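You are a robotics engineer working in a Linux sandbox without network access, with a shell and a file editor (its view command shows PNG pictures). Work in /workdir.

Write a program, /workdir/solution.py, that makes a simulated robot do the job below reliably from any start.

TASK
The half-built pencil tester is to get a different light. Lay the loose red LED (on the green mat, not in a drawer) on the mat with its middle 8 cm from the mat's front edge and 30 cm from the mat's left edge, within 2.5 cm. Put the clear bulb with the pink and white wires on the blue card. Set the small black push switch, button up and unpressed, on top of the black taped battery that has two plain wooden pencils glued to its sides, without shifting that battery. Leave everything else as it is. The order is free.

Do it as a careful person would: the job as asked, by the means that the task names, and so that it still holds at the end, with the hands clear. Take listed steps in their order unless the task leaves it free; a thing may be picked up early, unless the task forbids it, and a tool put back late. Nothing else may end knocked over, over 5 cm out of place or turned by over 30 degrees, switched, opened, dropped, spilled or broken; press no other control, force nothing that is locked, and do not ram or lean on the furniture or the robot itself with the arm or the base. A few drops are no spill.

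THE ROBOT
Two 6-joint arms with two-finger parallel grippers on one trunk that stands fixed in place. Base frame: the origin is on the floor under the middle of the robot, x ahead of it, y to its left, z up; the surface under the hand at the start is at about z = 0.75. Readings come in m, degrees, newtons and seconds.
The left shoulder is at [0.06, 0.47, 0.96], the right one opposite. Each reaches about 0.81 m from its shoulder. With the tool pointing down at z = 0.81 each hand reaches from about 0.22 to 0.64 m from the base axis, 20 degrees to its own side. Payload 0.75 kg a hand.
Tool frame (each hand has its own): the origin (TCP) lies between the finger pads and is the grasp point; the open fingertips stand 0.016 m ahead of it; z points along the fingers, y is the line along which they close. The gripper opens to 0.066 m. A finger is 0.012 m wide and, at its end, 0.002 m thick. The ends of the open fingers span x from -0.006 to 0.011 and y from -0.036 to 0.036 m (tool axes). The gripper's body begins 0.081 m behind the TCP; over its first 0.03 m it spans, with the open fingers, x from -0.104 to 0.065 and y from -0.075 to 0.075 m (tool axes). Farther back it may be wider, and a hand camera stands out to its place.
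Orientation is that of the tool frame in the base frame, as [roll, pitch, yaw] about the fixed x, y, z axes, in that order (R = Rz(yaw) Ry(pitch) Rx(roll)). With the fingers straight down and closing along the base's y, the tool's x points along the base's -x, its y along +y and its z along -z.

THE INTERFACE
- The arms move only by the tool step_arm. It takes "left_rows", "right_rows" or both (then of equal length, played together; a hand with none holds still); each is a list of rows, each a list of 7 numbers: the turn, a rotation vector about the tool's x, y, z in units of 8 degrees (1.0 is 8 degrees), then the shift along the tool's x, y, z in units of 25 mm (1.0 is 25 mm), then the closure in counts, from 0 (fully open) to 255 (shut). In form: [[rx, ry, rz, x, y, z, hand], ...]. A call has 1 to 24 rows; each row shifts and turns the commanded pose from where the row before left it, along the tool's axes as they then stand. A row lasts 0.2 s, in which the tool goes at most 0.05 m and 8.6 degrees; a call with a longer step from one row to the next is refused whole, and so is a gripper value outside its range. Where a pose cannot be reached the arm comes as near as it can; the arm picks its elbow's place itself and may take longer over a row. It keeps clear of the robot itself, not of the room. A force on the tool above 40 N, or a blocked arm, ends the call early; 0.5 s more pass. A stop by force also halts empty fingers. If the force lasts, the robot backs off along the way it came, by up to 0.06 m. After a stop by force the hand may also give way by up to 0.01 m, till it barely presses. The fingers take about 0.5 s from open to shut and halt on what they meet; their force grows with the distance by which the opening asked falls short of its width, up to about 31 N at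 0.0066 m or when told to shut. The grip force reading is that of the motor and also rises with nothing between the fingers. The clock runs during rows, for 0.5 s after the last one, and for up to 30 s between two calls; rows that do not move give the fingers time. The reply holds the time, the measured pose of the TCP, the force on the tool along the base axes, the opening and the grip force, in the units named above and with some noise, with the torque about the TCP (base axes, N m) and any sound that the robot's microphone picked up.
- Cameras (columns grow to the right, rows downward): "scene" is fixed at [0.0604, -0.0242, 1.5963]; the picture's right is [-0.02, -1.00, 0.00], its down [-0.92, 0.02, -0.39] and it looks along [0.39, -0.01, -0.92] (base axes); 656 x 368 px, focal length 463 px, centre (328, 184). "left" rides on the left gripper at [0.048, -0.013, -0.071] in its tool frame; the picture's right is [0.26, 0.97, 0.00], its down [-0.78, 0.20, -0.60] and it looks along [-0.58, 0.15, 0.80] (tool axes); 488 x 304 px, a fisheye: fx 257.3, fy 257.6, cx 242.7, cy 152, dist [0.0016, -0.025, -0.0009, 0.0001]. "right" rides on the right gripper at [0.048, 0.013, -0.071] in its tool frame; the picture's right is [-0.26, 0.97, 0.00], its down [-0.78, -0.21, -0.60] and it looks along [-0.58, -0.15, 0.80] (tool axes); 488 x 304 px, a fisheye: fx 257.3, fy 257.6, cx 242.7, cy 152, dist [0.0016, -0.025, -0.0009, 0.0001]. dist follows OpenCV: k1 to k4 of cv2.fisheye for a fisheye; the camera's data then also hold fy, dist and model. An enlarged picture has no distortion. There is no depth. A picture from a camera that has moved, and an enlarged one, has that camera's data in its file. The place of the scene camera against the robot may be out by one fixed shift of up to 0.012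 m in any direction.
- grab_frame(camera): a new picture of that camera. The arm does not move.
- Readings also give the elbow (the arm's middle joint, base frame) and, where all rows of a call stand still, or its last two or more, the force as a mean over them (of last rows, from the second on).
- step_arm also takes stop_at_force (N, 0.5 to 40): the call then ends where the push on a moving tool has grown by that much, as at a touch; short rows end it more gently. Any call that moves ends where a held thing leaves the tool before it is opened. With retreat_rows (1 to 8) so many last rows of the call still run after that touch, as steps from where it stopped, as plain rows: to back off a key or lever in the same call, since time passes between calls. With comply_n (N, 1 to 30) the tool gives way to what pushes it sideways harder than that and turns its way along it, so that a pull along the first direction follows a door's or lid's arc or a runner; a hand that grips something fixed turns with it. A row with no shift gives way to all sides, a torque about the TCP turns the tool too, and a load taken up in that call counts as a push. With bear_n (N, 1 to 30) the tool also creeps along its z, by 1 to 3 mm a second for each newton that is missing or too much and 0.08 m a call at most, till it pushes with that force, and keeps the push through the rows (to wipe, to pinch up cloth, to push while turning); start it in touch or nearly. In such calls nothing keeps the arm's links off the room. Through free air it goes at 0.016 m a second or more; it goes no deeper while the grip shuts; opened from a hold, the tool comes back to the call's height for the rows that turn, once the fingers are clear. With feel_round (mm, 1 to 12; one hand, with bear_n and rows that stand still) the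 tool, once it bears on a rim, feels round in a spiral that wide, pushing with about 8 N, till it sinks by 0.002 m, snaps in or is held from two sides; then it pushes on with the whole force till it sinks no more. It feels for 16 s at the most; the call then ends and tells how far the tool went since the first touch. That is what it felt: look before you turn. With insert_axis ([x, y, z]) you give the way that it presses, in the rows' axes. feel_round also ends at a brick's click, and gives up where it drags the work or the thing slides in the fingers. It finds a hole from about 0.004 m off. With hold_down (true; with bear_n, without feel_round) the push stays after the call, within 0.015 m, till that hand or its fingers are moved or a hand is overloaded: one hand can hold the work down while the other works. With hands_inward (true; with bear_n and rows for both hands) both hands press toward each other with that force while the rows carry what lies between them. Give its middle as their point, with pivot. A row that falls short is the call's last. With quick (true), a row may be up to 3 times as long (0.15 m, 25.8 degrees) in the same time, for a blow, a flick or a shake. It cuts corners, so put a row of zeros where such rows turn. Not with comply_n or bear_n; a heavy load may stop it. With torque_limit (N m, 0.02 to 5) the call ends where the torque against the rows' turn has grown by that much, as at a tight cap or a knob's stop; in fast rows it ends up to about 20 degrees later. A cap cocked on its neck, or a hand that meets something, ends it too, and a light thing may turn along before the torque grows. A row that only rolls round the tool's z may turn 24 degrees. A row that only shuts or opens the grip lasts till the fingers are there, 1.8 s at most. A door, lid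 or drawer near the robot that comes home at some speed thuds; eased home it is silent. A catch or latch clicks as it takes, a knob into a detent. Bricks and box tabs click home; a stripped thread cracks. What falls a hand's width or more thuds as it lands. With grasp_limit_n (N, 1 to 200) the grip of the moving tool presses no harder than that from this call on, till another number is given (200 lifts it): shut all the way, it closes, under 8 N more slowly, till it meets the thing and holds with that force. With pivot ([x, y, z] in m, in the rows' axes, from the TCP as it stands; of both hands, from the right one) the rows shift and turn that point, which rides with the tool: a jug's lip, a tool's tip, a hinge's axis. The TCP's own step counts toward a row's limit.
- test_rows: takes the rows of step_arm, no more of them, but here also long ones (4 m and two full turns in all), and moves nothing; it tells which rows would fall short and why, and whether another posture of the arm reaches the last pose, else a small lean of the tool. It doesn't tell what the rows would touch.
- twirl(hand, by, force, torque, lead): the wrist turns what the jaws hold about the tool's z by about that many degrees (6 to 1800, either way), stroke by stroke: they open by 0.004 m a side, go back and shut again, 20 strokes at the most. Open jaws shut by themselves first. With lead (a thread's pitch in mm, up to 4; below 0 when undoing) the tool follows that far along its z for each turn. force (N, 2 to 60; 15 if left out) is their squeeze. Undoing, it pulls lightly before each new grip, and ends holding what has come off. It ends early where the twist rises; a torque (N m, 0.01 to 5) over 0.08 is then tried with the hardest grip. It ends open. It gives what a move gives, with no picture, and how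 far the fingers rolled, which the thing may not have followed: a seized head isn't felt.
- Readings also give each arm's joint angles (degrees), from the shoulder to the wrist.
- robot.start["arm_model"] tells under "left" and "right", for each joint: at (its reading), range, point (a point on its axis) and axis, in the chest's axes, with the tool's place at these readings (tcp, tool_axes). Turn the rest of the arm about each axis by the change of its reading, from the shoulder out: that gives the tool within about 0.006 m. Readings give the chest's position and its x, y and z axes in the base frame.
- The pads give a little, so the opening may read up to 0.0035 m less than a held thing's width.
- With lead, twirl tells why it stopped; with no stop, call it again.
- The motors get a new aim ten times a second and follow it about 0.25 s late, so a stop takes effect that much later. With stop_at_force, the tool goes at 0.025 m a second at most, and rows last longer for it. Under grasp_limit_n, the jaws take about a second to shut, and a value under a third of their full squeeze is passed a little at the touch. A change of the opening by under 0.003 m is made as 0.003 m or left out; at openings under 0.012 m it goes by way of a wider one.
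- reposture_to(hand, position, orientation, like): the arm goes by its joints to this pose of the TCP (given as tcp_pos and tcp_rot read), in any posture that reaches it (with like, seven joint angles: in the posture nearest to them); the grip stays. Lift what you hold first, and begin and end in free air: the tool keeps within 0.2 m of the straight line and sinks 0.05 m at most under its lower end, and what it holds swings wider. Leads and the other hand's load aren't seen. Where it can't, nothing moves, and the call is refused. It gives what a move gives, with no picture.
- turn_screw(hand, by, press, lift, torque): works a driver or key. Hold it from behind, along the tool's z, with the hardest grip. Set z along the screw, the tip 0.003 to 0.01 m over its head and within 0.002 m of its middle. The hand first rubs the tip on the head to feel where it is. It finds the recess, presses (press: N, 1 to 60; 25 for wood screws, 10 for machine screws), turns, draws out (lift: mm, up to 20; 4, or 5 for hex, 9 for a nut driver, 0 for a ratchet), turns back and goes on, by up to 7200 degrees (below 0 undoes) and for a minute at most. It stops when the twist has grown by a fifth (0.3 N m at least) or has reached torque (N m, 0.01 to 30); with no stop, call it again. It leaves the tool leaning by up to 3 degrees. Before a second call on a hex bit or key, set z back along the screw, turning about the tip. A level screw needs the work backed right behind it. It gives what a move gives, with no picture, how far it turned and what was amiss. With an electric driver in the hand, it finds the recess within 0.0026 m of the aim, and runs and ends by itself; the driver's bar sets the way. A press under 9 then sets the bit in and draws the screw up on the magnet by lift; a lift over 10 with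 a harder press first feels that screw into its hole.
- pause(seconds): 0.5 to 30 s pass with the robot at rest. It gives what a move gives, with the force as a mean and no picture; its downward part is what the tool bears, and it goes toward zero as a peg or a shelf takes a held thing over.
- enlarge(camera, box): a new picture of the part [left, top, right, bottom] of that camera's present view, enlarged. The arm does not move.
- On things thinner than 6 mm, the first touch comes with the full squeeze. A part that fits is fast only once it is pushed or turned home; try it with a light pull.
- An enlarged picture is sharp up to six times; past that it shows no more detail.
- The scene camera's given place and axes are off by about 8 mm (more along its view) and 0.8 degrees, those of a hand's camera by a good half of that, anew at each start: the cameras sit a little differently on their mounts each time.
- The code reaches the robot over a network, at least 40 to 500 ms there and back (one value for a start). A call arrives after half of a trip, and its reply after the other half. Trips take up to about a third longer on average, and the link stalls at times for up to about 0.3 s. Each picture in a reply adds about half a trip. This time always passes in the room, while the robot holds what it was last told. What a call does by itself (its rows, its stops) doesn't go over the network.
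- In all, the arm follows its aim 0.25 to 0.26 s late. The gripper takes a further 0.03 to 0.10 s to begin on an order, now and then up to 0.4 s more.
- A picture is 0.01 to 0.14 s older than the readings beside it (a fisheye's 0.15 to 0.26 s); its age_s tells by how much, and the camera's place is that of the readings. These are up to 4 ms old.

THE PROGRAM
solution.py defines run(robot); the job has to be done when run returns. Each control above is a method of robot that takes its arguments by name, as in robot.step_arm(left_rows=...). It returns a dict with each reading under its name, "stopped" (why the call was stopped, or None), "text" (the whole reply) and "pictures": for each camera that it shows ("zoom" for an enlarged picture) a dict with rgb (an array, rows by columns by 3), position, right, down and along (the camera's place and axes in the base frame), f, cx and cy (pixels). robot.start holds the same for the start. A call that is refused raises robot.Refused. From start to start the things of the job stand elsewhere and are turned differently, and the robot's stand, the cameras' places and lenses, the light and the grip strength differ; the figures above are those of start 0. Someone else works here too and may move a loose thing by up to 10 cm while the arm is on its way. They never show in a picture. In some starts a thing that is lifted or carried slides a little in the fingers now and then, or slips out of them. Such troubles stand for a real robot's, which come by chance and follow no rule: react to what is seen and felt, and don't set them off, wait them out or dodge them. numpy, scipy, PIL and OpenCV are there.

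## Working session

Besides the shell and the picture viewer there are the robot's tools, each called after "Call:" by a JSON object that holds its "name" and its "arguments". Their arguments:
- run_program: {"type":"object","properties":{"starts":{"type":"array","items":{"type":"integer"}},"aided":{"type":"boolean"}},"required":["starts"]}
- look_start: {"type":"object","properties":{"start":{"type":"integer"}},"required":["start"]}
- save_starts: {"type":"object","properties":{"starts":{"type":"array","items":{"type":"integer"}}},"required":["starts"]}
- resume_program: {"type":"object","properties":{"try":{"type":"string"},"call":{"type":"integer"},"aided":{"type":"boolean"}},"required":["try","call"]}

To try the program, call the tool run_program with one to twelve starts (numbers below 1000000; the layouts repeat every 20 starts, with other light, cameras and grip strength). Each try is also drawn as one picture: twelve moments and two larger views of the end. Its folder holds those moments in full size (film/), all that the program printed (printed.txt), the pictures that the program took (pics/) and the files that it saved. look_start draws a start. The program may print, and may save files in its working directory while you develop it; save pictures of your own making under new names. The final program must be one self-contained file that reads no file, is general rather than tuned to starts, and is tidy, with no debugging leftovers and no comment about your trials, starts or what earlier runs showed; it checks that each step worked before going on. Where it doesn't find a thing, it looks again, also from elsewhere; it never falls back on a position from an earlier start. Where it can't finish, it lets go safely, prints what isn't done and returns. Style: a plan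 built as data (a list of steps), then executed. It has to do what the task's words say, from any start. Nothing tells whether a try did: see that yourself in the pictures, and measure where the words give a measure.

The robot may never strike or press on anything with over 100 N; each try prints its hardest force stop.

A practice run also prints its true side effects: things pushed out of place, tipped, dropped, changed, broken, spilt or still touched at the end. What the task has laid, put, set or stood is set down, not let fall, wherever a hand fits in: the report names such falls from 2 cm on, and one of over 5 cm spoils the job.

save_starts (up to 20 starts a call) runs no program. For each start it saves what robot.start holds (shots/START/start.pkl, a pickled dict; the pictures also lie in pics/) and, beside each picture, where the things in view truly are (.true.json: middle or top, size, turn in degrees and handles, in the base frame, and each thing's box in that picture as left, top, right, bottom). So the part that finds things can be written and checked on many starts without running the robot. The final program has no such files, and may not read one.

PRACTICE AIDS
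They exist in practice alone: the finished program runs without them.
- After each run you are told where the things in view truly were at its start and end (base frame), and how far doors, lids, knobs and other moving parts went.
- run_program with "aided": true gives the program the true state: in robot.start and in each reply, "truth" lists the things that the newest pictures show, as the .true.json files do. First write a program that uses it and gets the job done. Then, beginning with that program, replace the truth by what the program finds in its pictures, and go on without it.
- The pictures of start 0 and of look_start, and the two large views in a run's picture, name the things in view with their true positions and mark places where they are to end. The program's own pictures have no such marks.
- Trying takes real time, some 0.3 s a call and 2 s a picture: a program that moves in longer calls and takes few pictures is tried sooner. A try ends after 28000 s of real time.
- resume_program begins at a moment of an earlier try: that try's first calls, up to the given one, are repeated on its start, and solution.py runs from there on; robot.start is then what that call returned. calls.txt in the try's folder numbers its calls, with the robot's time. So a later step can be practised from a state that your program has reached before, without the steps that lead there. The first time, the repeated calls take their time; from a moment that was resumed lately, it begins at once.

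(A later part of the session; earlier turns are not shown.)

Call:
{"name": "run_program", "arguments": {"starts": [26,40,47,49,50,52,53,54]}}

```text
start 26: the program ran to its end; ended at 177 s after 204 calls; force stops 0; side effects: none; picture: runs/010_start26/film.png
truly, at the start (base frame, m): push switch middle [0.512, -0.127, 0.756], turned 3.0 degrees; taped battery middle [0.477, 0.023, 0.762], turned -81.0 degrees; release card middle [0.37, -0.19, 0.753], turned -90.0 degrees; led middle [0.342, 0.107, 0.756], turned -90.0 degrees; craft mat top [0.424, -0.045, 0.753], turned -90.0 degrees; pencil middle [0.423, -0.29, 0.756], turned -2.0 degrees; pencil middle [0.428, -0.32, 0.756], turned 2.0 degrees; glued pencil middle [0.46, 0.038, 0.762], turned 9.0 degrees; brass wool tin middle [0.47, -0.376, 0.766], turned -90.0 degrees; wire middle [0.469, 0.025, 0.772]; glued pencil middle [0.464, 0.003, 0.762], turned 9.0 degrees; battery clip middle [0.503, 0.027, 0.762], turned -81.0 degrees; wire middle [0.517, 0.109, 0.756]; craft mat middle [0.499, -0.045, 0.751], turned -90.0 degrees; finished pencil tester middle [0.491, 0.331, 0.762], turned -15.0 degrees; soldering iron stand middle [0.465, -0.54, 0.773], turned -90.0 degrees
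truly, at the end (base frame, m): push switch middle [0.487, 0.022, 0.774], turned 19.0 degrees; taped battery middle [0.477, 0.023, 0.762], turned -81.0 degrees; release card middle [0.369, -0.19, 0.753], turned -90.0 degrees; led middle [0.354, -0.045, 0.756], turned -90.0 degrees; craft mat top [0.424, -0.045, 0.753], turned -90.0 degrees; soldering iron middle [0.464, -0.556, 0.784], turned -90.0 degrees; soldering iron stand middle [0.465, -0.54, 0.773], turned -90.0 degrees; brass wool tin middle [0.47, -0.376, 0.766], turned -90.0 degrees; pencil middle [0.428, -0.32, 0.756], turned 2.0 degrees; pencil middle [0.423, -0.29, 0.756], turned -2.0 degrees; wire middle [0.36, -0.213, 0.754]; finished pencil tester middle [0.491, 0.331, 0.762], turned -15.0 degrees; wire middle [0.367, -0.206, 0.755]; glue gun trigger middle [0.654, -0.492, 0.765], slid to -0.0 (shut 0.0, open 0.01); solder reel middle [0.621, -0.658, 0.762], turned -70.0 degrees; hot glue gun middle [0.652, -0.475, 0.765], turned -128.0 degrees
truly, parts that move: push switch button slides from 0 (shut) to 2 (open) mm: -0 at the start, -0 to -0 on the way, -0 at the end; glue gun trigger slides from 0 (shut) to 10 (open) mm: -0 at the start, -0 to -0 on the way, -0 at the end; tester button slides from 0 (shut) to 2 (open) mm: -0 at the start, -0 to -0 on the way, -0 at the end
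Trying to set the push switch on the battery: the push switch is no longer where it was.

start 40: the program ran to its end; ended at 167 s after 172 calls; force stops 0; side effects: none; picture: runs/010_start40/film.png
truly, at the start (base frame, m): push switch middle [0.513, -0.117, 0.756], turned -63.0 degrees; taped battery middle [0.477, 0.023, 0.762], turned -81.0 degrees; release card middle [0.37, -0.19, 0.753], turned -90.0 degrees; led middle [0.368, 0.18, 0.756], turned -90.0 degrees; craft mat top [0.424, -0.045, 0.753], turned -90.0 degrees; pencil middle [0.423, -0.29, 0.756], turned -2.0 degrees; wire middle [0.505, -0.203, 0.754]; pencil middle [0.428, -0.32, 0.756], turned 2.0 degrees; brass wool tin middle [0.47, -0.376, 0.766], turned -90.0 degrees; wire middle [0.469, 0.025, 0.772]; glued pencil middle [0.46, 0.037, 0.762], turned 9.0 degrees; craft mat middle [0.499, -0.045, 0.751], turned -90.0 degrees; glued pencil middle [0.464, 0.003, 0.762], turned 9.0 degrees; battery clip middle [0.503, 0.027, 0.762], turned -81.0 degrees; wire middle [0.517, 0.109, 0.756]; finished pencil tester middle [0.491, 0.331, 0.762], turned -15.0 degrees
truly, at the end (base frame, m): push switch middle [0.486, 0.02, 0.774], turned -162.0 degrees; taped battery middle [0.477, 0.023, 0.762], turned -81.0 degrees; release card middle [0.37, -0.19, 0.753], turned -90.0 degrees; led middle [0.353, -0.044, 0.756], turned -90.0 degrees; craft mat top [0.424, -0.045, 0.753], turned -90.0 degrees; soldering iron middle [0.464, -0.557, 0.784], turned -90.0 degrees; soldering iron stand middle [0.465, -0.54, 0.773], turned -90.0 degrees; brass wool tin middle [0.47, -0.376, 0.766], turned -90.0 degrees; pencil middle [0.428, -0.32, 0.756], turned 2.0 degrees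; pencil middle [0.423, -0.29, 0.756], turned -2.0 degrees; wire middle [0.358, -0.215, 0.754]; wire middle [0.365, -0.208, 0.755]; glue gun trigger middle [0.654, -0.492, 0.765], slid to -0.0 (shut 0.0, open 0.01); hot glue gun middle [0.652, -0.475, 0.765], turned -129.0 degrees; silicone drip pad middle [0.655, -0.465, 0.751], turned -90.0 degrees
truly, parts that move: push switch button slides from 0 (shut) to 2 (open) mm: -0 at the start, -0 to -0 on the way, -0 at the end; glue gun trigger slides from 0 (shut) to 10 (open) mm: -0 at the start, -0 to -0 on the way, -0 at the end; tester button slides from 0 (shut) to 2 (open) mm: -0 at the start, -0 to -0 on the way, -0 at the end

start 47: the program ran to its end; ended at 221 s after 248 calls; force stops 0; side effects: none; picture: runs/010_start47/film.png
truly, at the start (base frame, m): push switch middle [0.511, -0.064, 0.756], turned -149.0 degrees; taped battery middle [0.477, 0.073, 0.762], turned -81.0 degrees; release card middle [0.37, -0.14, 0.753], turned -90.0 degrees; led middle [0.37, 0.268, 0.756], turned -90.0 degrees; craft mat top [0.424, 0.005, 0.753], turned -90.0 degrees; pencil middle [0.423, -0.24, 0.756], turned -2.0 degrees; glued pencil middle [0.46, 0.087, 0.762], turned 9.0 degrees; wire middle [0.469, 0.075, 0.772]; glued pencil middle [0.464, 0.053, 0.762], turned 9.0 degrees; pencil middle [0.428, -0.27, 0.756], turned 2.0 degrees; craft mat middle [0.499, 0.005, 0.751], turned -90.0 degrees; battery clip middle [0.503, 0.077, 0.762], turned -81.0 degrees; wire middle [0.517, 0.159, 0.756]; brass wool tin middle [0.47, -0.326, 0.766], turned -90.0 degrees; finished pencil tester middle [0.491, 0.381, 0.762], turned -15.0 degrees
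truly, at the end (base frame, m): push switch middle [0.485, 0.071, 0.774], turned -171.0 degrees; taped battery middle [0.477, 0.073, 0.762], turned -81.0 degrees; wired led middle [0.369, -0.125, 0.756], turned 50.0 degrees; release card middle [0.372, -0.142, 0.753], turned -90.0 degrees; craft mat top [0.424, 0.005, 0.753], turned -90.0 degrees; soldering iron middle [0.464, -0.507, 0.784], turned -90.0 degrees; beech block middle [0.453, 0.611, 0.754], turned -103.0 degrees; soldering iron stand middle [0.465, -0.49, 0.773], turned -90.0 degrees; acrylic bar middle [0.487, 0.594, 0.752], turned -88.0 degrees; steel bar middle [0.521, 0.618, 0.752], turned -96.0 degrees; tester button middle [0.489, 0.376, 0.777], slid to -0.0 (shut 0.0, open 0.002); glass test dish middle [0.495, 0.72, 0.765], turned -90.0 degrees; brass wool tin middle [0.47, -0.326, 0.766], turned -90.0 degrees; finished pencil tester middle [0.491, 0.381, 0.762], turned -15.0 degrees; copper strip middle [0.555, 0.6, 0.751], turned -81.0 degrees; pencil middle [0.428, -0.27, 0.756], turned 2.0 degrees
truly, parts that move: shavings drawer slides from 0 (shut) to 48 (open) mm: -0 at the start, -0 to -0 on the way, -0 at the end; push switch button slides from 0 (shut) to 2 (open) mm: -0 at the start, -0 to -0 on the way, -0 at the end; glue gun trigger slides from 0 (shut) to 10 (open) mm: -0 at the start, -0 to -0 on the way, -0 at the end; tester button slides from 0 (shut) to 2 (open) mm: -0 at the start, -0 to -0 on the way, -0 at the end

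start 49: the program ran to its end; ended at 206 s after 222 calls; force stops 0; side effects: none; picture: runs/010_start49/film.png
truly, at the start (base frame, m): push switch middle [0.484, -0.057, 0.756], turned -109.0 degrees; taped battery middle [0.427, 0.073, 0.762], turned -81.0 degrees; release card middle [0.32, -0.14, 0.753], turned -90.0 degrees; led middle [0.364, 0.202, 0.756], turned -90.0 degrees; craft mat top [0.374, 0.005, 0.753], turned -90.0 degrees; pencil middle [0.373, -0.24, 0.756], turned -2.0 degrees; pencil middle [0.378, -0.27, 0.756], turned 2.0 degrees; brass wool tin middle [0.42, -0.326, 0.766], turned -90.0 degrees; craft mat middle [0.449, 0.005, 0.751], turned -90.0 degrees; wire middle [0.419, 0.075, 0.772]; glued pencil middle [0.41, 0.088, 0.762], turned 9.0 degrees; glued pencil middle [0.414, 0.053, 0.762], turned 9.0 degrees; battery clip middle [0.453, 0.077, 0.762], turned -81.0 degrees; wire middle [0.467, 0.159, 0.756]; finished pencil tester middle [0.441, 0.381, 0.762], turned -15.0 degrees; silicone drip pad middle [0.605, -0.415, 0.751], turned -90.0 degrees
truly, at the end (base frame, m): push switch middle [0.435, 0.074, 0.774], turned -161.0 degrees; taped battery middle [0.426, 0.076, 0.762], turned -81.0 degrees; release card middle [0.32, -0.141, 0.753], turned -90.0 degrees; led middle [0.304, 0.004, 0.756], turned -90.0 degrees; craft mat top [0.374, 0.005, 0.753], turned -90.0 degrees; soldering iron middle [0.414, -0.506, 0.784], turned -90.0 degrees; beech block middle [0.403, 0.611, 0.754], turned -103.0 degrees; soldering iron stand middle [0.415, -0.49, 0.773], turned -90.0 degrees; acrylic bar middle [0.437, 0.594, 0.752], turned -88.0 degrees; steel bar middle [0.471, 0.618, 0.752], turned -96.0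 degrees; glass test dish middle [0.445, 0.72, 0.765], turned -90.0 degrees; finished pencil tester middle [0.441, 0.381, 0.762], turned -15.0 degrees; copper strip middle [0.505, 0.6, 0.751], turned -81.0 degrees; brass wool tin middle [0.42, -0.326, 0.766], turned -90.0 degrees; pencil middle [0.378, -0.27, 0.756], turned 2.0 degrees; blunt pencil middle [0.536, 0.685, 0.753], turned -92.0 degrees
truly, parts that move: push switch button slides from 0 (shut) to 2 (open) mm: -0 at the start, -0 to -0 on the way, -0 at the end

start 50: the program ran to its end; ended at 185 s after 180 calls; force stops 0; side effects: none; picture: runs/010_start50/film.png
truly, at the start (base frame, m): push switch middle [0.453, -0.059, 0.756], turned 111.0 degrees; taped battery middle [0.427, 0.073, 0.762], turned -81.0 degrees; release card middle [0.32, -0.14, 0.753], turned -90.0 degrees; led middle [0.311, 0.189, 0.756], turned -90.0 degrees; craft mat top [0.374, 0.005, 0.753], turned -90.0 degrees; pencil middle [0.373, -0.24, 0.756], turned -2.0 degrees; pencil middle [0.378, -0.27, 0.756], turned 2.0 degrees; brass wool tin middle [0.42, -0.326, 0.766], turned -90.0 degrees; wire middle [0.419, 0.075, 0.772]; wire middle [0.467, 0.159, 0.756]; glued pencil middle [0.41, 0.087, 0.762], turned 9.0 degrees; craft mat middle [0.449, 0.005, 0.751], turned -90.0 degrees; battery clip middle [0.453, 0.077, 0.762], turned -81.0 degrees; glued pencil middle [0.414, 0.053, 0.762], turned 9.0 degrees; finished pencil tester middle [0.441, 0.381, 0.762], turned -15.0 degrees; battery meter middle [0.57, 0.385, 0.762], turned -98.0 degrees
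truly, at the end (base frame, m): push switch middle [0.438, 0.069, 0.774], turned -162.0 degrees; taped battery middle [0.428, 0.07, 0.762], turned -81.0 degrees; wired led middle [0.325, -0.156, 0.756], turned -130.0 degrees; release card middle [0.32, -0.14, 0.753], turned -90.0 degrees; craft mat top [0.374, 0.005, 0.753], turned -90.0 degrees; soldering iron middle [0.414, -0.507, 0.784], turned -90.0 degrees; beech block middle [0.403, 0.611, 0.754], turned -103.0 degrees; soldering iron stand middle [0.415, -0.49, 0.773], turned -90.0 degrees; acrylic bar middle [0.437, 0.594, 0.752], turned -88.0 degrees; steel bar middle [0.471, 0.618, 0.752], turned -96.0 degrees; glass test dish middle [0.445, 0.72, 0.765], turned -90.0 degrees; finished pencil tester middle [0.441, 0.381, 0.762], turned -15.0 degrees; brass wool tin middle [0.42, -0.326, 0.766], turned -90.0 degrees; pencil middle [0.378, -0.27, 0.756], turned 2.0 degrees; water beaker middle [0.44, 0.825, 0.796], turned -90.0 degrees; pencil middle [0.373, -0.24, 0.756], turned -2.0 degrees
truly, parts that move: shavings drawer slides from 0 (shut) to 48 (open) mm: -0 at the start, -0 to -0 on the way, -0 at the end; push switch button slides from 0 (shut) to 2 (open) mm: -0 at the start, -0 to -0 on the way, -0 at the end

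start 52: the program ran to its end; ended at 177 s after 159 calls; force stops 0; side effects: none; picture: runs/010_start52/film.png
truly, at the start (base frame, m): push switch middle [0.484, 0.042, 0.756], turned -109.0 degrees; taped battery middle [0.427, 0.173, 0.762], turned -81.0 degrees; release card middle [0.32, -0.04, 0.753], turned -90.0 degrees; led middle [0.316, 0.282, 0.756], turned -90.0 degrees; craft mat top [0.374, 0.105, 0.753], turned -90.0 degrees; pencil middle [0.373, -0.14, 0.756], turned -2.0 degrees; pencil middle [0.378, -0.17, 0.756], turned 2.0 degrees; wire middle [0.467, 0.259, 0.756]; glued pencil middle [0.41, 0.187, 0.762], turned 9.0 degrees; wire middle [0.419, 0.175, 0.772]; brass wool tin middle [0.42, -0.226, 0.766], turned -90.0 degrees; finished pencil tester middle [0.441, 0.481, 0.762], turned -15.0 degrees; battery clip middle [0.453, 0.177, 0.762], turned -81.0 degrees; glued pencil middle [0.414, 0.153, 0.762], turned 9.0 degrees; craft mat middle [0.449, 0.105, 0.751], turned -90.0 degrees; battery meter middle [0.57, 0.485, 0.762], turned -98.0 degrees
truly, at the end (base frame, m): push switch middle [0.435, 0.172, 0.774], turned -159.0 degrees; taped battery middle [0.426, 0.173, 0.762], turned -81.0 degrees; release card middle [0.32, -0.04, 0.753], turned -90.0 degrees; led middle [0.303, 0.105, 0.756], turned -89.0 degrees; craft mat top [0.374, 0.105, 0.753], turned -90.0 degrees; soldering iron middle [0.414, -0.407, 0.784], turned -90.0 degrees; soldering iron stand middle [0.415, -0.39, 0.773], turned -90.0 degrees; solder reel middle [0.571, -0.509, 0.762], turned -70.0 degrees; pliers middle [0.407, -0.801, 0.758], turned -90.0 degrees; soldering iron cord middle [0.574, -0.619, 0.76]; brass wool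 tin middle [0.42, -0.226, 0.766], turned -90.0 degrees; glue gun cord middle [0.6, -0.495, 0.757]; wire middle [0.467, 0.259, 0.756]; pencil middle [0.378, -0.17, 0.756], turned 2.0 degrees; hot glue gun middle [0.602, -0.325, 0.765], turned -129.0 degrees; pencil middle [0.373, -0.14, 0.756], turned -2.0 degrees
truly, parts that move: shavings drawer slides from 0 (shut) to 48 (open) mm: -0 at the start, -0 to -0 on the way, -0 at the end; push switch button slides from 0 (shut) to 2 (open) mm: -0 at the start, -0 to -0 on the way, -0 at the end

start 53: the program ran to its end; ended at 144 s after 171 calls; force stops 0; side effects: none; picture: runs/010_start53/film.png
truly, at the start (base frame, m): push switch middle [0.502, -0.104, 0.756], turned -163.0 degrees; taped battery middle [0.477, 0.023, 0.762], turned -81.0 degrees; release card middle [0.37, -0.19, 0.753], turned -90.0 degrees; led middle [0.346, 0.141, 0.756], turned -90.0 degrees; craft mat top [0.424, -0.045, 0.753], turned -90.0 degrees; pencil middle [0.423, -0.29, 0.756], turned -2.0 degrees; pencil middle [0.428, -0.32, 0.756], turned 2.0 degrees; brass wool tin middle [0.47, -0.376, 0.766], turned -90.0 degrees; glued pencil middle [0.46, 0.037, 0.762], turned 9.0 degrees; wire middle [0.469, 0.025, 0.772]; wire middle [0.517, 0.109, 0.756]; glued pencil middle [0.464, 0.003, 0.762], turned 9.0 degrees; battery clip middle [0.503, 0.027, 0.762], turned -81.0 degrees; push switch button middle [0.502, -0.104, 0.762], slid to -0.0 (shut 0.0, open 0.002); finished pencil tester middle [0.491, 0.331, 0.762], turned -15.0 degrees; craft mat middle [0.499, -0.045, 0.751], turned -90.0 degrees
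truly, at the end (base frame, m): push switch middle [0.488, 0.021, 0.774], turned -160.0 degrees; taped battery middle [0.476, 0.022, 0.762], turned -81.0 degrees; release card middle [0.37, -0.19, 0.753], turned -90.0 degrees; led middle [0.353, -0.046, 0.756], turned -60.0 degrees; craft mat top [0.424, -0.045, 0.753], turned -90.0 degrees; soldering iron middle [0.464, -0.557, 0.784], turned -90.0 degrees; beech block middle [0.453, 0.561, 0.754], turned -103.0 degrees; soldering iron stand middle [0.465, -0.54, 0.773], turned -90.0 degrees; acrylic bar middle [0.487, 0.544, 0.752], turned -88.0 degrees; brass wool tin middle [0.47, -0.376, 0.766], turned -90.0 degrees; pencil middle [0.428, -0.32, 0.756], turned 2.0 degrees; pencil middle [0.423, -0.29, 0.756], turned -2.0 degrees; finished pencil tester middle [0.491, 0.331, 0.762], turned -15.0 degrees; wire middle [0.378, -0.172, 0.755]; electric pencil sharpener middle [0.645, 0.45, 0.798], turned -90.0 degrees; shavings drawer middle [0.63, 0.45, 0.764], slid to -0.0 (shut 0.0, open 0.048)
truly, parts that move: push switch button slides from 0 (shut) to 2 (open) mm: -0 at the start, -0 to -0 on the way, -0 at the end; tester button slides from 0 (shut) to 2 (open) mm: -0 at the start, -0 to -0 on the way, -0 at the end; shavings drawer slides from 0 (shut) to 48 (open) mm: -0 at the start, -0 to -0 on the way, -0 at the end

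start 54: the program ran to its end; ended at 297 s after 262 calls; force stops 0; side effects: none; picture: runs/010_start54/film.png
truly, at the start (base frame, m): push switch middle [0.46, -0.054, 0.756], turned 53.0 degrees; taped battery middle [0.427, 0.073, 0.762], turned -81.0 degrees; release card middle [0.32, -0.14, 0.753], turned -90.0 degrees; led middle [0.335, 0.287, 0.756], turned -90.0 degrees; craft mat top [0.374, 0.005, 0.753], turned -90.0 degrees; wire middle [0.419, 0.075, 0.772]; glued pencil middle [0.41, 0.087, 0.762], turned 9.0 degrees; glued pencil middle [0.414, 0.053, 0.762], turned 9.0 degrees; pencil middle [0.373, -0.24, 0.756], turned -2.0 degrees; wire middle [0.467, 0.159, 0.756]; pencil middle [0.378, -0.27, 0.756], turned 2.0 degrees; craft mat middle [0.449, 0.005, 0.751], turned -90.0 degrees; brass wool tin middle [0.42, -0.326, 0.766], turned -90.0 degrees; tester button middle [0.439, 0.376, 0.777], slid to -0.0 (shut 0.0, open 0.002); finished pencil tester middle [0.441, 0.381, 0.762], turned -15.0 degrees; battery meter middle [0.57, 0.385, 0.762], turned -98.0 degrees
truly, at the end (base frame, m): push switch middle [0.439, 0.071, 0.774], turned 19.0 degrees; taped battery middle [0.429, 0.074, 0.762], turned -81.0 degrees; wired led middle [0.32, -0.121, 0.756], turned 49.0 degrees; release card middle [0.322, -0.139, 0.753], turned -90.0 degrees; led middle [0.306, 0.008, 0.756], turned -90.0 degrees; craft mat top [0.376, 0.007, 0.753], turned -90.0 degrees; soldering iron middle [0.414, -0.507, 0.784], turned -90.0 degrees; soldering iron stand middle [0.415, -0.49, 0.773], turned -90.0 degrees; finished pencil tester middle [0.441, 0.381, 0.762], turned -15.0 degrees; brass wool tin middle [0.42, -0.326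, 0.766], turned -90.0 degrees; pencil middle [0.38, -0.269, 0.756], turned 2.0 degrees; pencil middle [0.375, -0.238, 0.756], turned -2.0 degrees; electric pencil sharpener middle [0.595, 0.5, 0.798], turned -90.0 degrees; shavings drawer middle [0.58, 0.5, 0.764], slid to -0.0 (shut 0.0, open 0.048); solder reel middle [0.571, -0.609, 0.762], turned -70.0 degrees; glue gun trigger middle [0.604, -0.442, 0.765], slid to -0.0 (shut 0.0, open 0.01)
truly, parts that move: tester button slides from 0 (shut) to 2 (open) mm: -0 at the start, -0 to -0 on the way, -0 at the end; push switch button slides from 0 (shut) to 2 (open) mm: -0 at the start, -0 to -0 on the way, -0 at the end; shavings drawer slides from 0 (shut) to 48 (open) mm: -0 at the start, -0 to -0 on the way, -0 at the end; glue gun trigger slides from 0 (shut) to 10 (open) mm: -0 at the start, -0 to -0 on the way, -0 at the end
```

```bash
cd /workdir; ls; ls parts runs; wc -l parts/*.py
```

```text
dev
parts
parts_007
pics
runs
shots
solution.py
start0
v
parts:
a_head.py
b_view.py
c_arm.py
d_map.py
e_plan.py
f_run.py

runs:
002_start0
003_start1
003_start2
004_start1
004_start5
005_start10
005_start15
005_start17
005_start3
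005_start4
005_start6
005_start8
005_start9
006_start4
007_start20
007_start21
007_start22
007_start23
007_start25
007_start27
008_start26
008_start31
008_start32
008_start35
008_start43
008_start45
009_start21
009_start26
009_start35
009_start43
009_start45
010_start26
010_start40
010_start47
010_start49
010_start50
010_start52
010_start53
010_start54
   94 parts/a_head.py
  178 parts/b_view.py
  359 parts/c_arm.py
  238 parts/d_map.py
  163 parts/e_plan.py
  260 parts/f_run.py
 1292 total
```

```bash
cd /workdir; cat parts/a_head.py parts/b_view.py
```

```text
"""Moves the LED, the wired bulb and the push switch of the pencil tester to their places.

All planning is done in the mat frame: its origin is the mat's front left corner, x runs to the
back, y to the left and z up. The grid printed on the mat tells where each camera truly is, so
the fingertips are steered by what the hand cameras see rather than by the motors' readings.
"""
from contextlib import suppress
from dataclasses import dataclass
from itertools import product

import cv2
import numpy as np
from scipy import ndimage
from scipy.spatial.transform import Rotation

MAT_DEPTH, MAT_WIDTH, MAT_THICKNESS = 0.45, 0.60, 0.003
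GRID_ORIGIN = np.array([0.01, -0.01])   # where the bold lines start, mat frame
GRID_PITCH = 0.05
WORK_AREA = (-0.03, -0.62), (0.45, 0.05)
TABLE_Z = 0.753                         # first guess of the mat's top, base frame

TIP = np.array([0.0033, 0.0, 0.016])    # middle between the fingertips' edges, tool frame
TIP_HALF_WIDTH = 0.00485
FULL_OPENING = 0.066
FINGERS_DOWN = np.diag([-1.0, 1.0, -1.0])

GRIP_FORCE = 14
CARRY_CLEARANCE = 0.012
RELEASE_ROOM = 0.007                    # how much wider than a part the fingers open to let it go


class Trouble(Exception):
    """A step did not work out."""


class Stopped(Trouble):
    """An arm broke off a move."""


# ---------------------------------------------------------------- geometry

def pose(rotation=None, position=(0.0, 0.0, 0.0)):
    matrix = np.eye(4)
    if rotation is not None:
        matrix[:3, :3] = rotation
    matrix[:3, 3] = position
    return matrix


def turn(vector):
    return Rotation.from_rotvec(vector).as_matrix()


def turn_between(first, second):
    """Rotation vector, in the outer frame, that takes one pose's axes to another's."""
    return Rotation.from_matrix(second[:3, :3] @ first[:3, :3].T).as_rotvec()


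def heading(vectors):
    return np.arctan2(vectors[..., 1], vectors[..., 0])


def placed(poses, points):
    """Points of a frame, in the outer frame, for one pose of it or many."""
    return points @ np.swapaxes(poses[..., :3, :3], -1, -2) + poses[..., None, :3, 3]


def wrap(angle, period=2 * np.pi):
    return (angle + period / 2) % period - period / 2


def unit(vectors):
    return vectors / np.maximum(np.linalg.norm(vectors, axis=-1, keepdims=True), 1e-12)


def lattice(*axes):
    return np.stack(np.meshgrid(*axes, indexing="ij"), -1).reshape(-1, len(axes))


def lifted(matrix, height):
    return pose(position=(0, 0, height)) @ matrix


def hit_plane(camera, rays, height=0.0):
    """Where rays (camera axes) from a camera pose meet a level plane."""
    ways = rays @ camera[:3, :3].T
    return camera[:3, 3] + ways * (height - camera[2, 3]) / np.minimum(ways[..., 2:], -1e-3)


def on_mat(points, margin=0.0):
    x, y = points[..., 0], points[..., 1]
    return (x > margin) & (x < MAT_DEPTH - margin) & (y < -margin) & (y > margin - MAT_WIDTH)


# ---------------------------------------------------------------- cameras and the mat's grid

class View:
    """A picture with its lens; `given` is the camera's stated pose, `pose` the one believed."""

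    def __init__(self, picture):
        self.rgb = picture["rgb"]
        self.focal = np.array([picture["f"], picture.get("fy", picture["f"])])
        self.centre = np.array([picture["cx"], picture["cy"]]) - 0.5
        self.fisheye = picture["dist"] if picture.get("model") == "fisheye" else None
        axes = np.column_stack([picture["right"], picture["down"], picture["along"]])
        self.given = pose(Rotation.from_matrix(axes).as_matrix(), picture["position"])
        self.pose = self.given
        self.size = np.array(self.rgb.shape[1::-1])
        self.clear = np.full(self.rgb.shape[:2], 255, np.uint8)

    def _bend(self, angle):
        return angle * np.polyval([*self.fisheye[::-1], 1.0], angle ** 2)

    def pixels(self, points):
        local = (np.asarray(points, float) - self.pose[:3, 3]) @ self.pose[:3, :3]
        across, along = local[..., :2], local[..., 2:]
        if self.fisheye is None:
            return self.centre + self.focal * across / np.maximum(along, 1e-4)
        angle = np.arctan2(np.linalg.norm(across, axis=-1, keepdims=True), along)
        return self.centre + self.focal * unit(across) * self._bend(np.minimum(angle, 1.5))

    def rays(self, pixels):
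        across = (np.asarray(pixels, float) - self.centre) / self.focal
        if self.fisheye is None:
            return unit(np.concatenate([across, np.ones_like(across[..., :1])], -1))
        angles = np.linspace(0, 1.5, 600)
        radius = np.linalg.norm(across, axis=-1, keepdims=True)
        angle = np.interp(radius, self._bend(angles), angles)
        return np.concatenate([unit(across) * np.sin(angle), np.cos(angle)], -1)


def is_green(rgb):
    red, green, blue = np.moveaxis(rgb.astype(np.float32), -1, 0)
    return (green > 1.45 * red) & (green > blue) & (green > 35)


def line_rays(view):
    """Rays to points on the bold yellow lines, and to one pixel along and across from each."""
    rgb = view.rgb.astype(np.float32)
    light = cv2.GaussianBlur(rgb.max(2), (0, 0), 4) + 10
    yellow = (np.minimum(rgb[..., 0], rgb[..., 1]) - rgb[..., 2]) / light
    du, dv, duu, duv, dvv = (ndimage.gaussian_filter(yellow, 1.3, order=order)
                             for order in ((0, 1), (1, 0), (0, 2), (1, 1), (2, 0)))
    mean, spread = (duu + dvv) / 2, np.hypot((duu - dvv) / 2, duv)
    ridge = spread - mean
    angle = 0.5 * np.arctan2(2 * duv, duu - dvv)
    along = np.stack([np.cos(angle), np.sin(angle)], -1)
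    across = np.stack([-along[..., 1], along[..., 0]], -1)
    offset = (du * across[..., 0] + dv * across[..., 1]) / np.maximum(ridge, 1e-6)
    found = ((ridge > 0.04) & (np.abs(mean + spread) < 0.25 * ridge) & (np.abs(offset) < 0.55)
             & is_green(cv2.medianBlur(view.rgb, 15)))
    found[:3] = found[-3:] = found[:, :3] = found[:, -3:] = False
    points = np.argwhere(found)[:, ::-1] + across[found] * offset[found][:, None]
    return view.rays(np.stack([points, points + along[found], points + across[found]]))


def _sort_lines(camera, rays):
    """Per line point: its place, the axis that its line fixes, a pixel's size, and if usable."""
    point, along, across = hit_plane(camera, rays)
    run = np.abs(along - point)
    axis, each = (run[:, 0] > run[:, 1]).astype(int), np.arange(len(point))
    pixel = np.abs(across - point)[each, axis] + 1e-6
    usable = (run[each, axis] < 0.35 * run[each, 1 - axis]) & (pixel < 0.003)
    return point, axis, pixel, usable & (rays[0] @ camera[2, :3] < -0.25)


def search_grid(camera, rays, tilt, rise):
    """The camera pose, within a tilt and a rise of a guess, in which the lines fall into step."""
    rays = rays[:, ::max(1, rays.shape[1] // 400)]
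    _, axis, pixel, usable = _sort_lines(camera, rays)
    usable &= pixel < 0.0016
    turns = turn(lattice(*[np.linspace(-tilt, tilt, 13)] * 3))
    ways = np.einsum("kij,nj->kni", turns, rays[0, usable] @ camera[:3, :3].T)
    slopes = ways[..., :2] / -np.minimum(ways[..., 2:], -1e-3)
    best, best_score = camera, 0.0
    for height in camera[2, 3] + np.linspace(-rise, rise, 11):
        places = camera[:2, 3] - GRID_ORIGIN + slopes * height
        waves = np.stack([np.exp(2j * np.pi / GRID_PITCH * places[:, axis[usable] == k, k]).sum(1)
                          for k in (0, 1)], 1)
        scores = np.abs(waves).sum(1)
        k = scores.argmax()
        if scores[k] > best_score:
            place = camera[:2, 3] - np.angle(waves[k]) * GRID_PITCH / (2 * np.pi)
            best, best_score = pose(turns[k] @ camera[:3, :3], [*place, height]), scores[k]
    return best


def fit_grid(camera, rays):
    """Refines a camera pose on the grid lines; None where they do not pin it down."""
    if rays.shape[1] < 200:
        return None
    each = np.arange(rays.shape[1])
    for reach in (0.008, 0.005, 0.003, 0.0015, 0, 0, 0):
        point, axis, pixel, usable = _sort_lines(camera, rays)
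        miss = wrap((point[:, :2] - GRID_ORIGIN)[each, axis], GRID_PITCH) / pixel
        arm = point - camera[:3, 3]
        by_shift = np.zeros_like(point)
        by_shift[each, axis] = 1
        by_shift[:, 2] = -arm[each, axis] / np.minimum(arm[:, 2], -1e-3)
        slope = np.hstack([by_shift, np.cross(arm, by_shift)]) / pixel[:, None]
        weight = usable / (1 + (miss / np.maximum(reach / pixel, 0.8)) ** 2) ** 2
        normal = slope.T @ (slope * weight[:, None]) + np.diag([2500.0] * 3 + [100.0] * 3)
        step = -np.linalg.solve(normal, slope.T @ (weight * miss))
        camera = pose(turn(step[3:]) @ camera[:3, :3], camera[:3, 3] + step[:3])
    agree = usable & (np.abs(miss) < 1)
    doubt = np.sqrt(np.diag(np.linalg.inv(normal))[:3]).max()
    share = min(agree[axis == k].sum() / max(40, usable[axis == k].sum()) for k in (0, 1))
    return camera if share > 0.45 and doubt < 0.0008 else None


def anchor_on_edges(view, camera):
    """Shifts a pose that fits the grid by whole squares till the mat's outline fits as well."""
    rgb = cv2.medianBlur(view.rgb, 5)[::3, ::3].astype(np.float32)
    pixels = np.stack(np.meshgrid(*(np.arange(0, n, 3) for n in view.size)), -1)
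    points = hit_plane(camera, view.rays(pixels))[..., :2]
    green = points[is_green(rgb)]
    wood = points[(rgb[..., 0] > 1.1 * rgb[..., 1]) & (rgb[..., 1] > 1.1 * rgb[..., 2])
                  & (rgb[..., 0] > 50)]
    shifts = GRID_PITCH * lattice(*[np.arange(-6, 7)] * 2)
    scores = [on_mat(green + shift).sum() - on_mat(wood + shift).sum()
              - 100 * np.linalg.norm(shift) for shift in shifts]
    return pose(position=[*shifts[np.argmax(scores)], 0]) @ camera


class SceneCamera:
    """The fixed camera. It finds the mat and takes sharp pictures of it."""

    def __init__(self, robot):
        self.robot = robot
        self.whole = View(robot.grab_frame(camera="scene")["pictures"]["scene"])
        green = ndimage.binary_opening(is_green(cv2.medianBlur(self.whole.rgb, 5)), np.ones((5, 5)))
        labels, count = ndimage.label(green)
        if count == 0:
            raise Trouble("the mat is not in view")
        mat = np.argwhere(labels == np.bincount(labels[green]).argmax())[:, ::-1]
        rays = np.concatenate([line_rays(tile) for tile in self._tiles(mat)], 1)
        point, along, _ = hit_plane(self.whole.given, rays, TABLE_Z)
        yaw = np.angle(np.exp(4j * heading(along - point)).sum()) / 4
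        middle = hit_plane(self.whole.given, self.whole.rays(mat.mean(0)), TABLE_Z)
        guess = (pose(position=[MAT_DEPTH / 2, -MAT_WIDTH / 2, 0]) @ pose(turn([0, 0, -yaw]))
                 @ pose(position=-middle) @ self.whole.given)
        camera = fit_grid(search_grid(guess, rays, np.radians(2), 0.035), rays)
        if camera is None:
            raise Trouble("the mat's grid cannot be made out")
        self.whole.pose = camera = anchor_on_edges(self.whole, camera)
        level = turn([0, 0, turn_between(self.whole.given, camera)[2]])
        shift = camera[:3, 3] - level @ self.whole.given[:3, 3]
        self.base = pose(level, [*shift[:2], -TABLE_Z])

    def _enlarge(self, corner, size):
        corner = np.clip(corner, 0, self.whole.size - size)
        box = [int(value) for value in (*corner, *(corner + size))]
        return View(self.robot.enlarge(camera="scene", box=box)["pictures"]["zoom"])

    def _tiles(self, pixels):
        """Enlarged pictures that between them hold all these pixels."""
        size = self.whole.size // 4
        pixels = pixels[((pixels >= 0) & (pixels < self.whole.size)).all(1)]
        low = pixels.min(0)
        cells = np.unique((pixels - low) // (size - 6), axis=0)
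        return [self._enlarge(low + cell * (size - 6) - 3, size) for cell in cells]

    def survey(self):
        """Pictures of the work area, with the camera placed anew in case the mat has slid."""
        views = self._tiles(self.whole.pixels(lattice(*np.linspace(*WORK_AREA, 60).T, [0])))
        rays = np.concatenate([line_rays(view)[:, ::4] for view in views], 1)
        camera = fit_grid(self.whole.pose, rays)
        for view in [*views, self.whole]:
            view.pose = self.whole.pose if camera is None else camera
        return views
```

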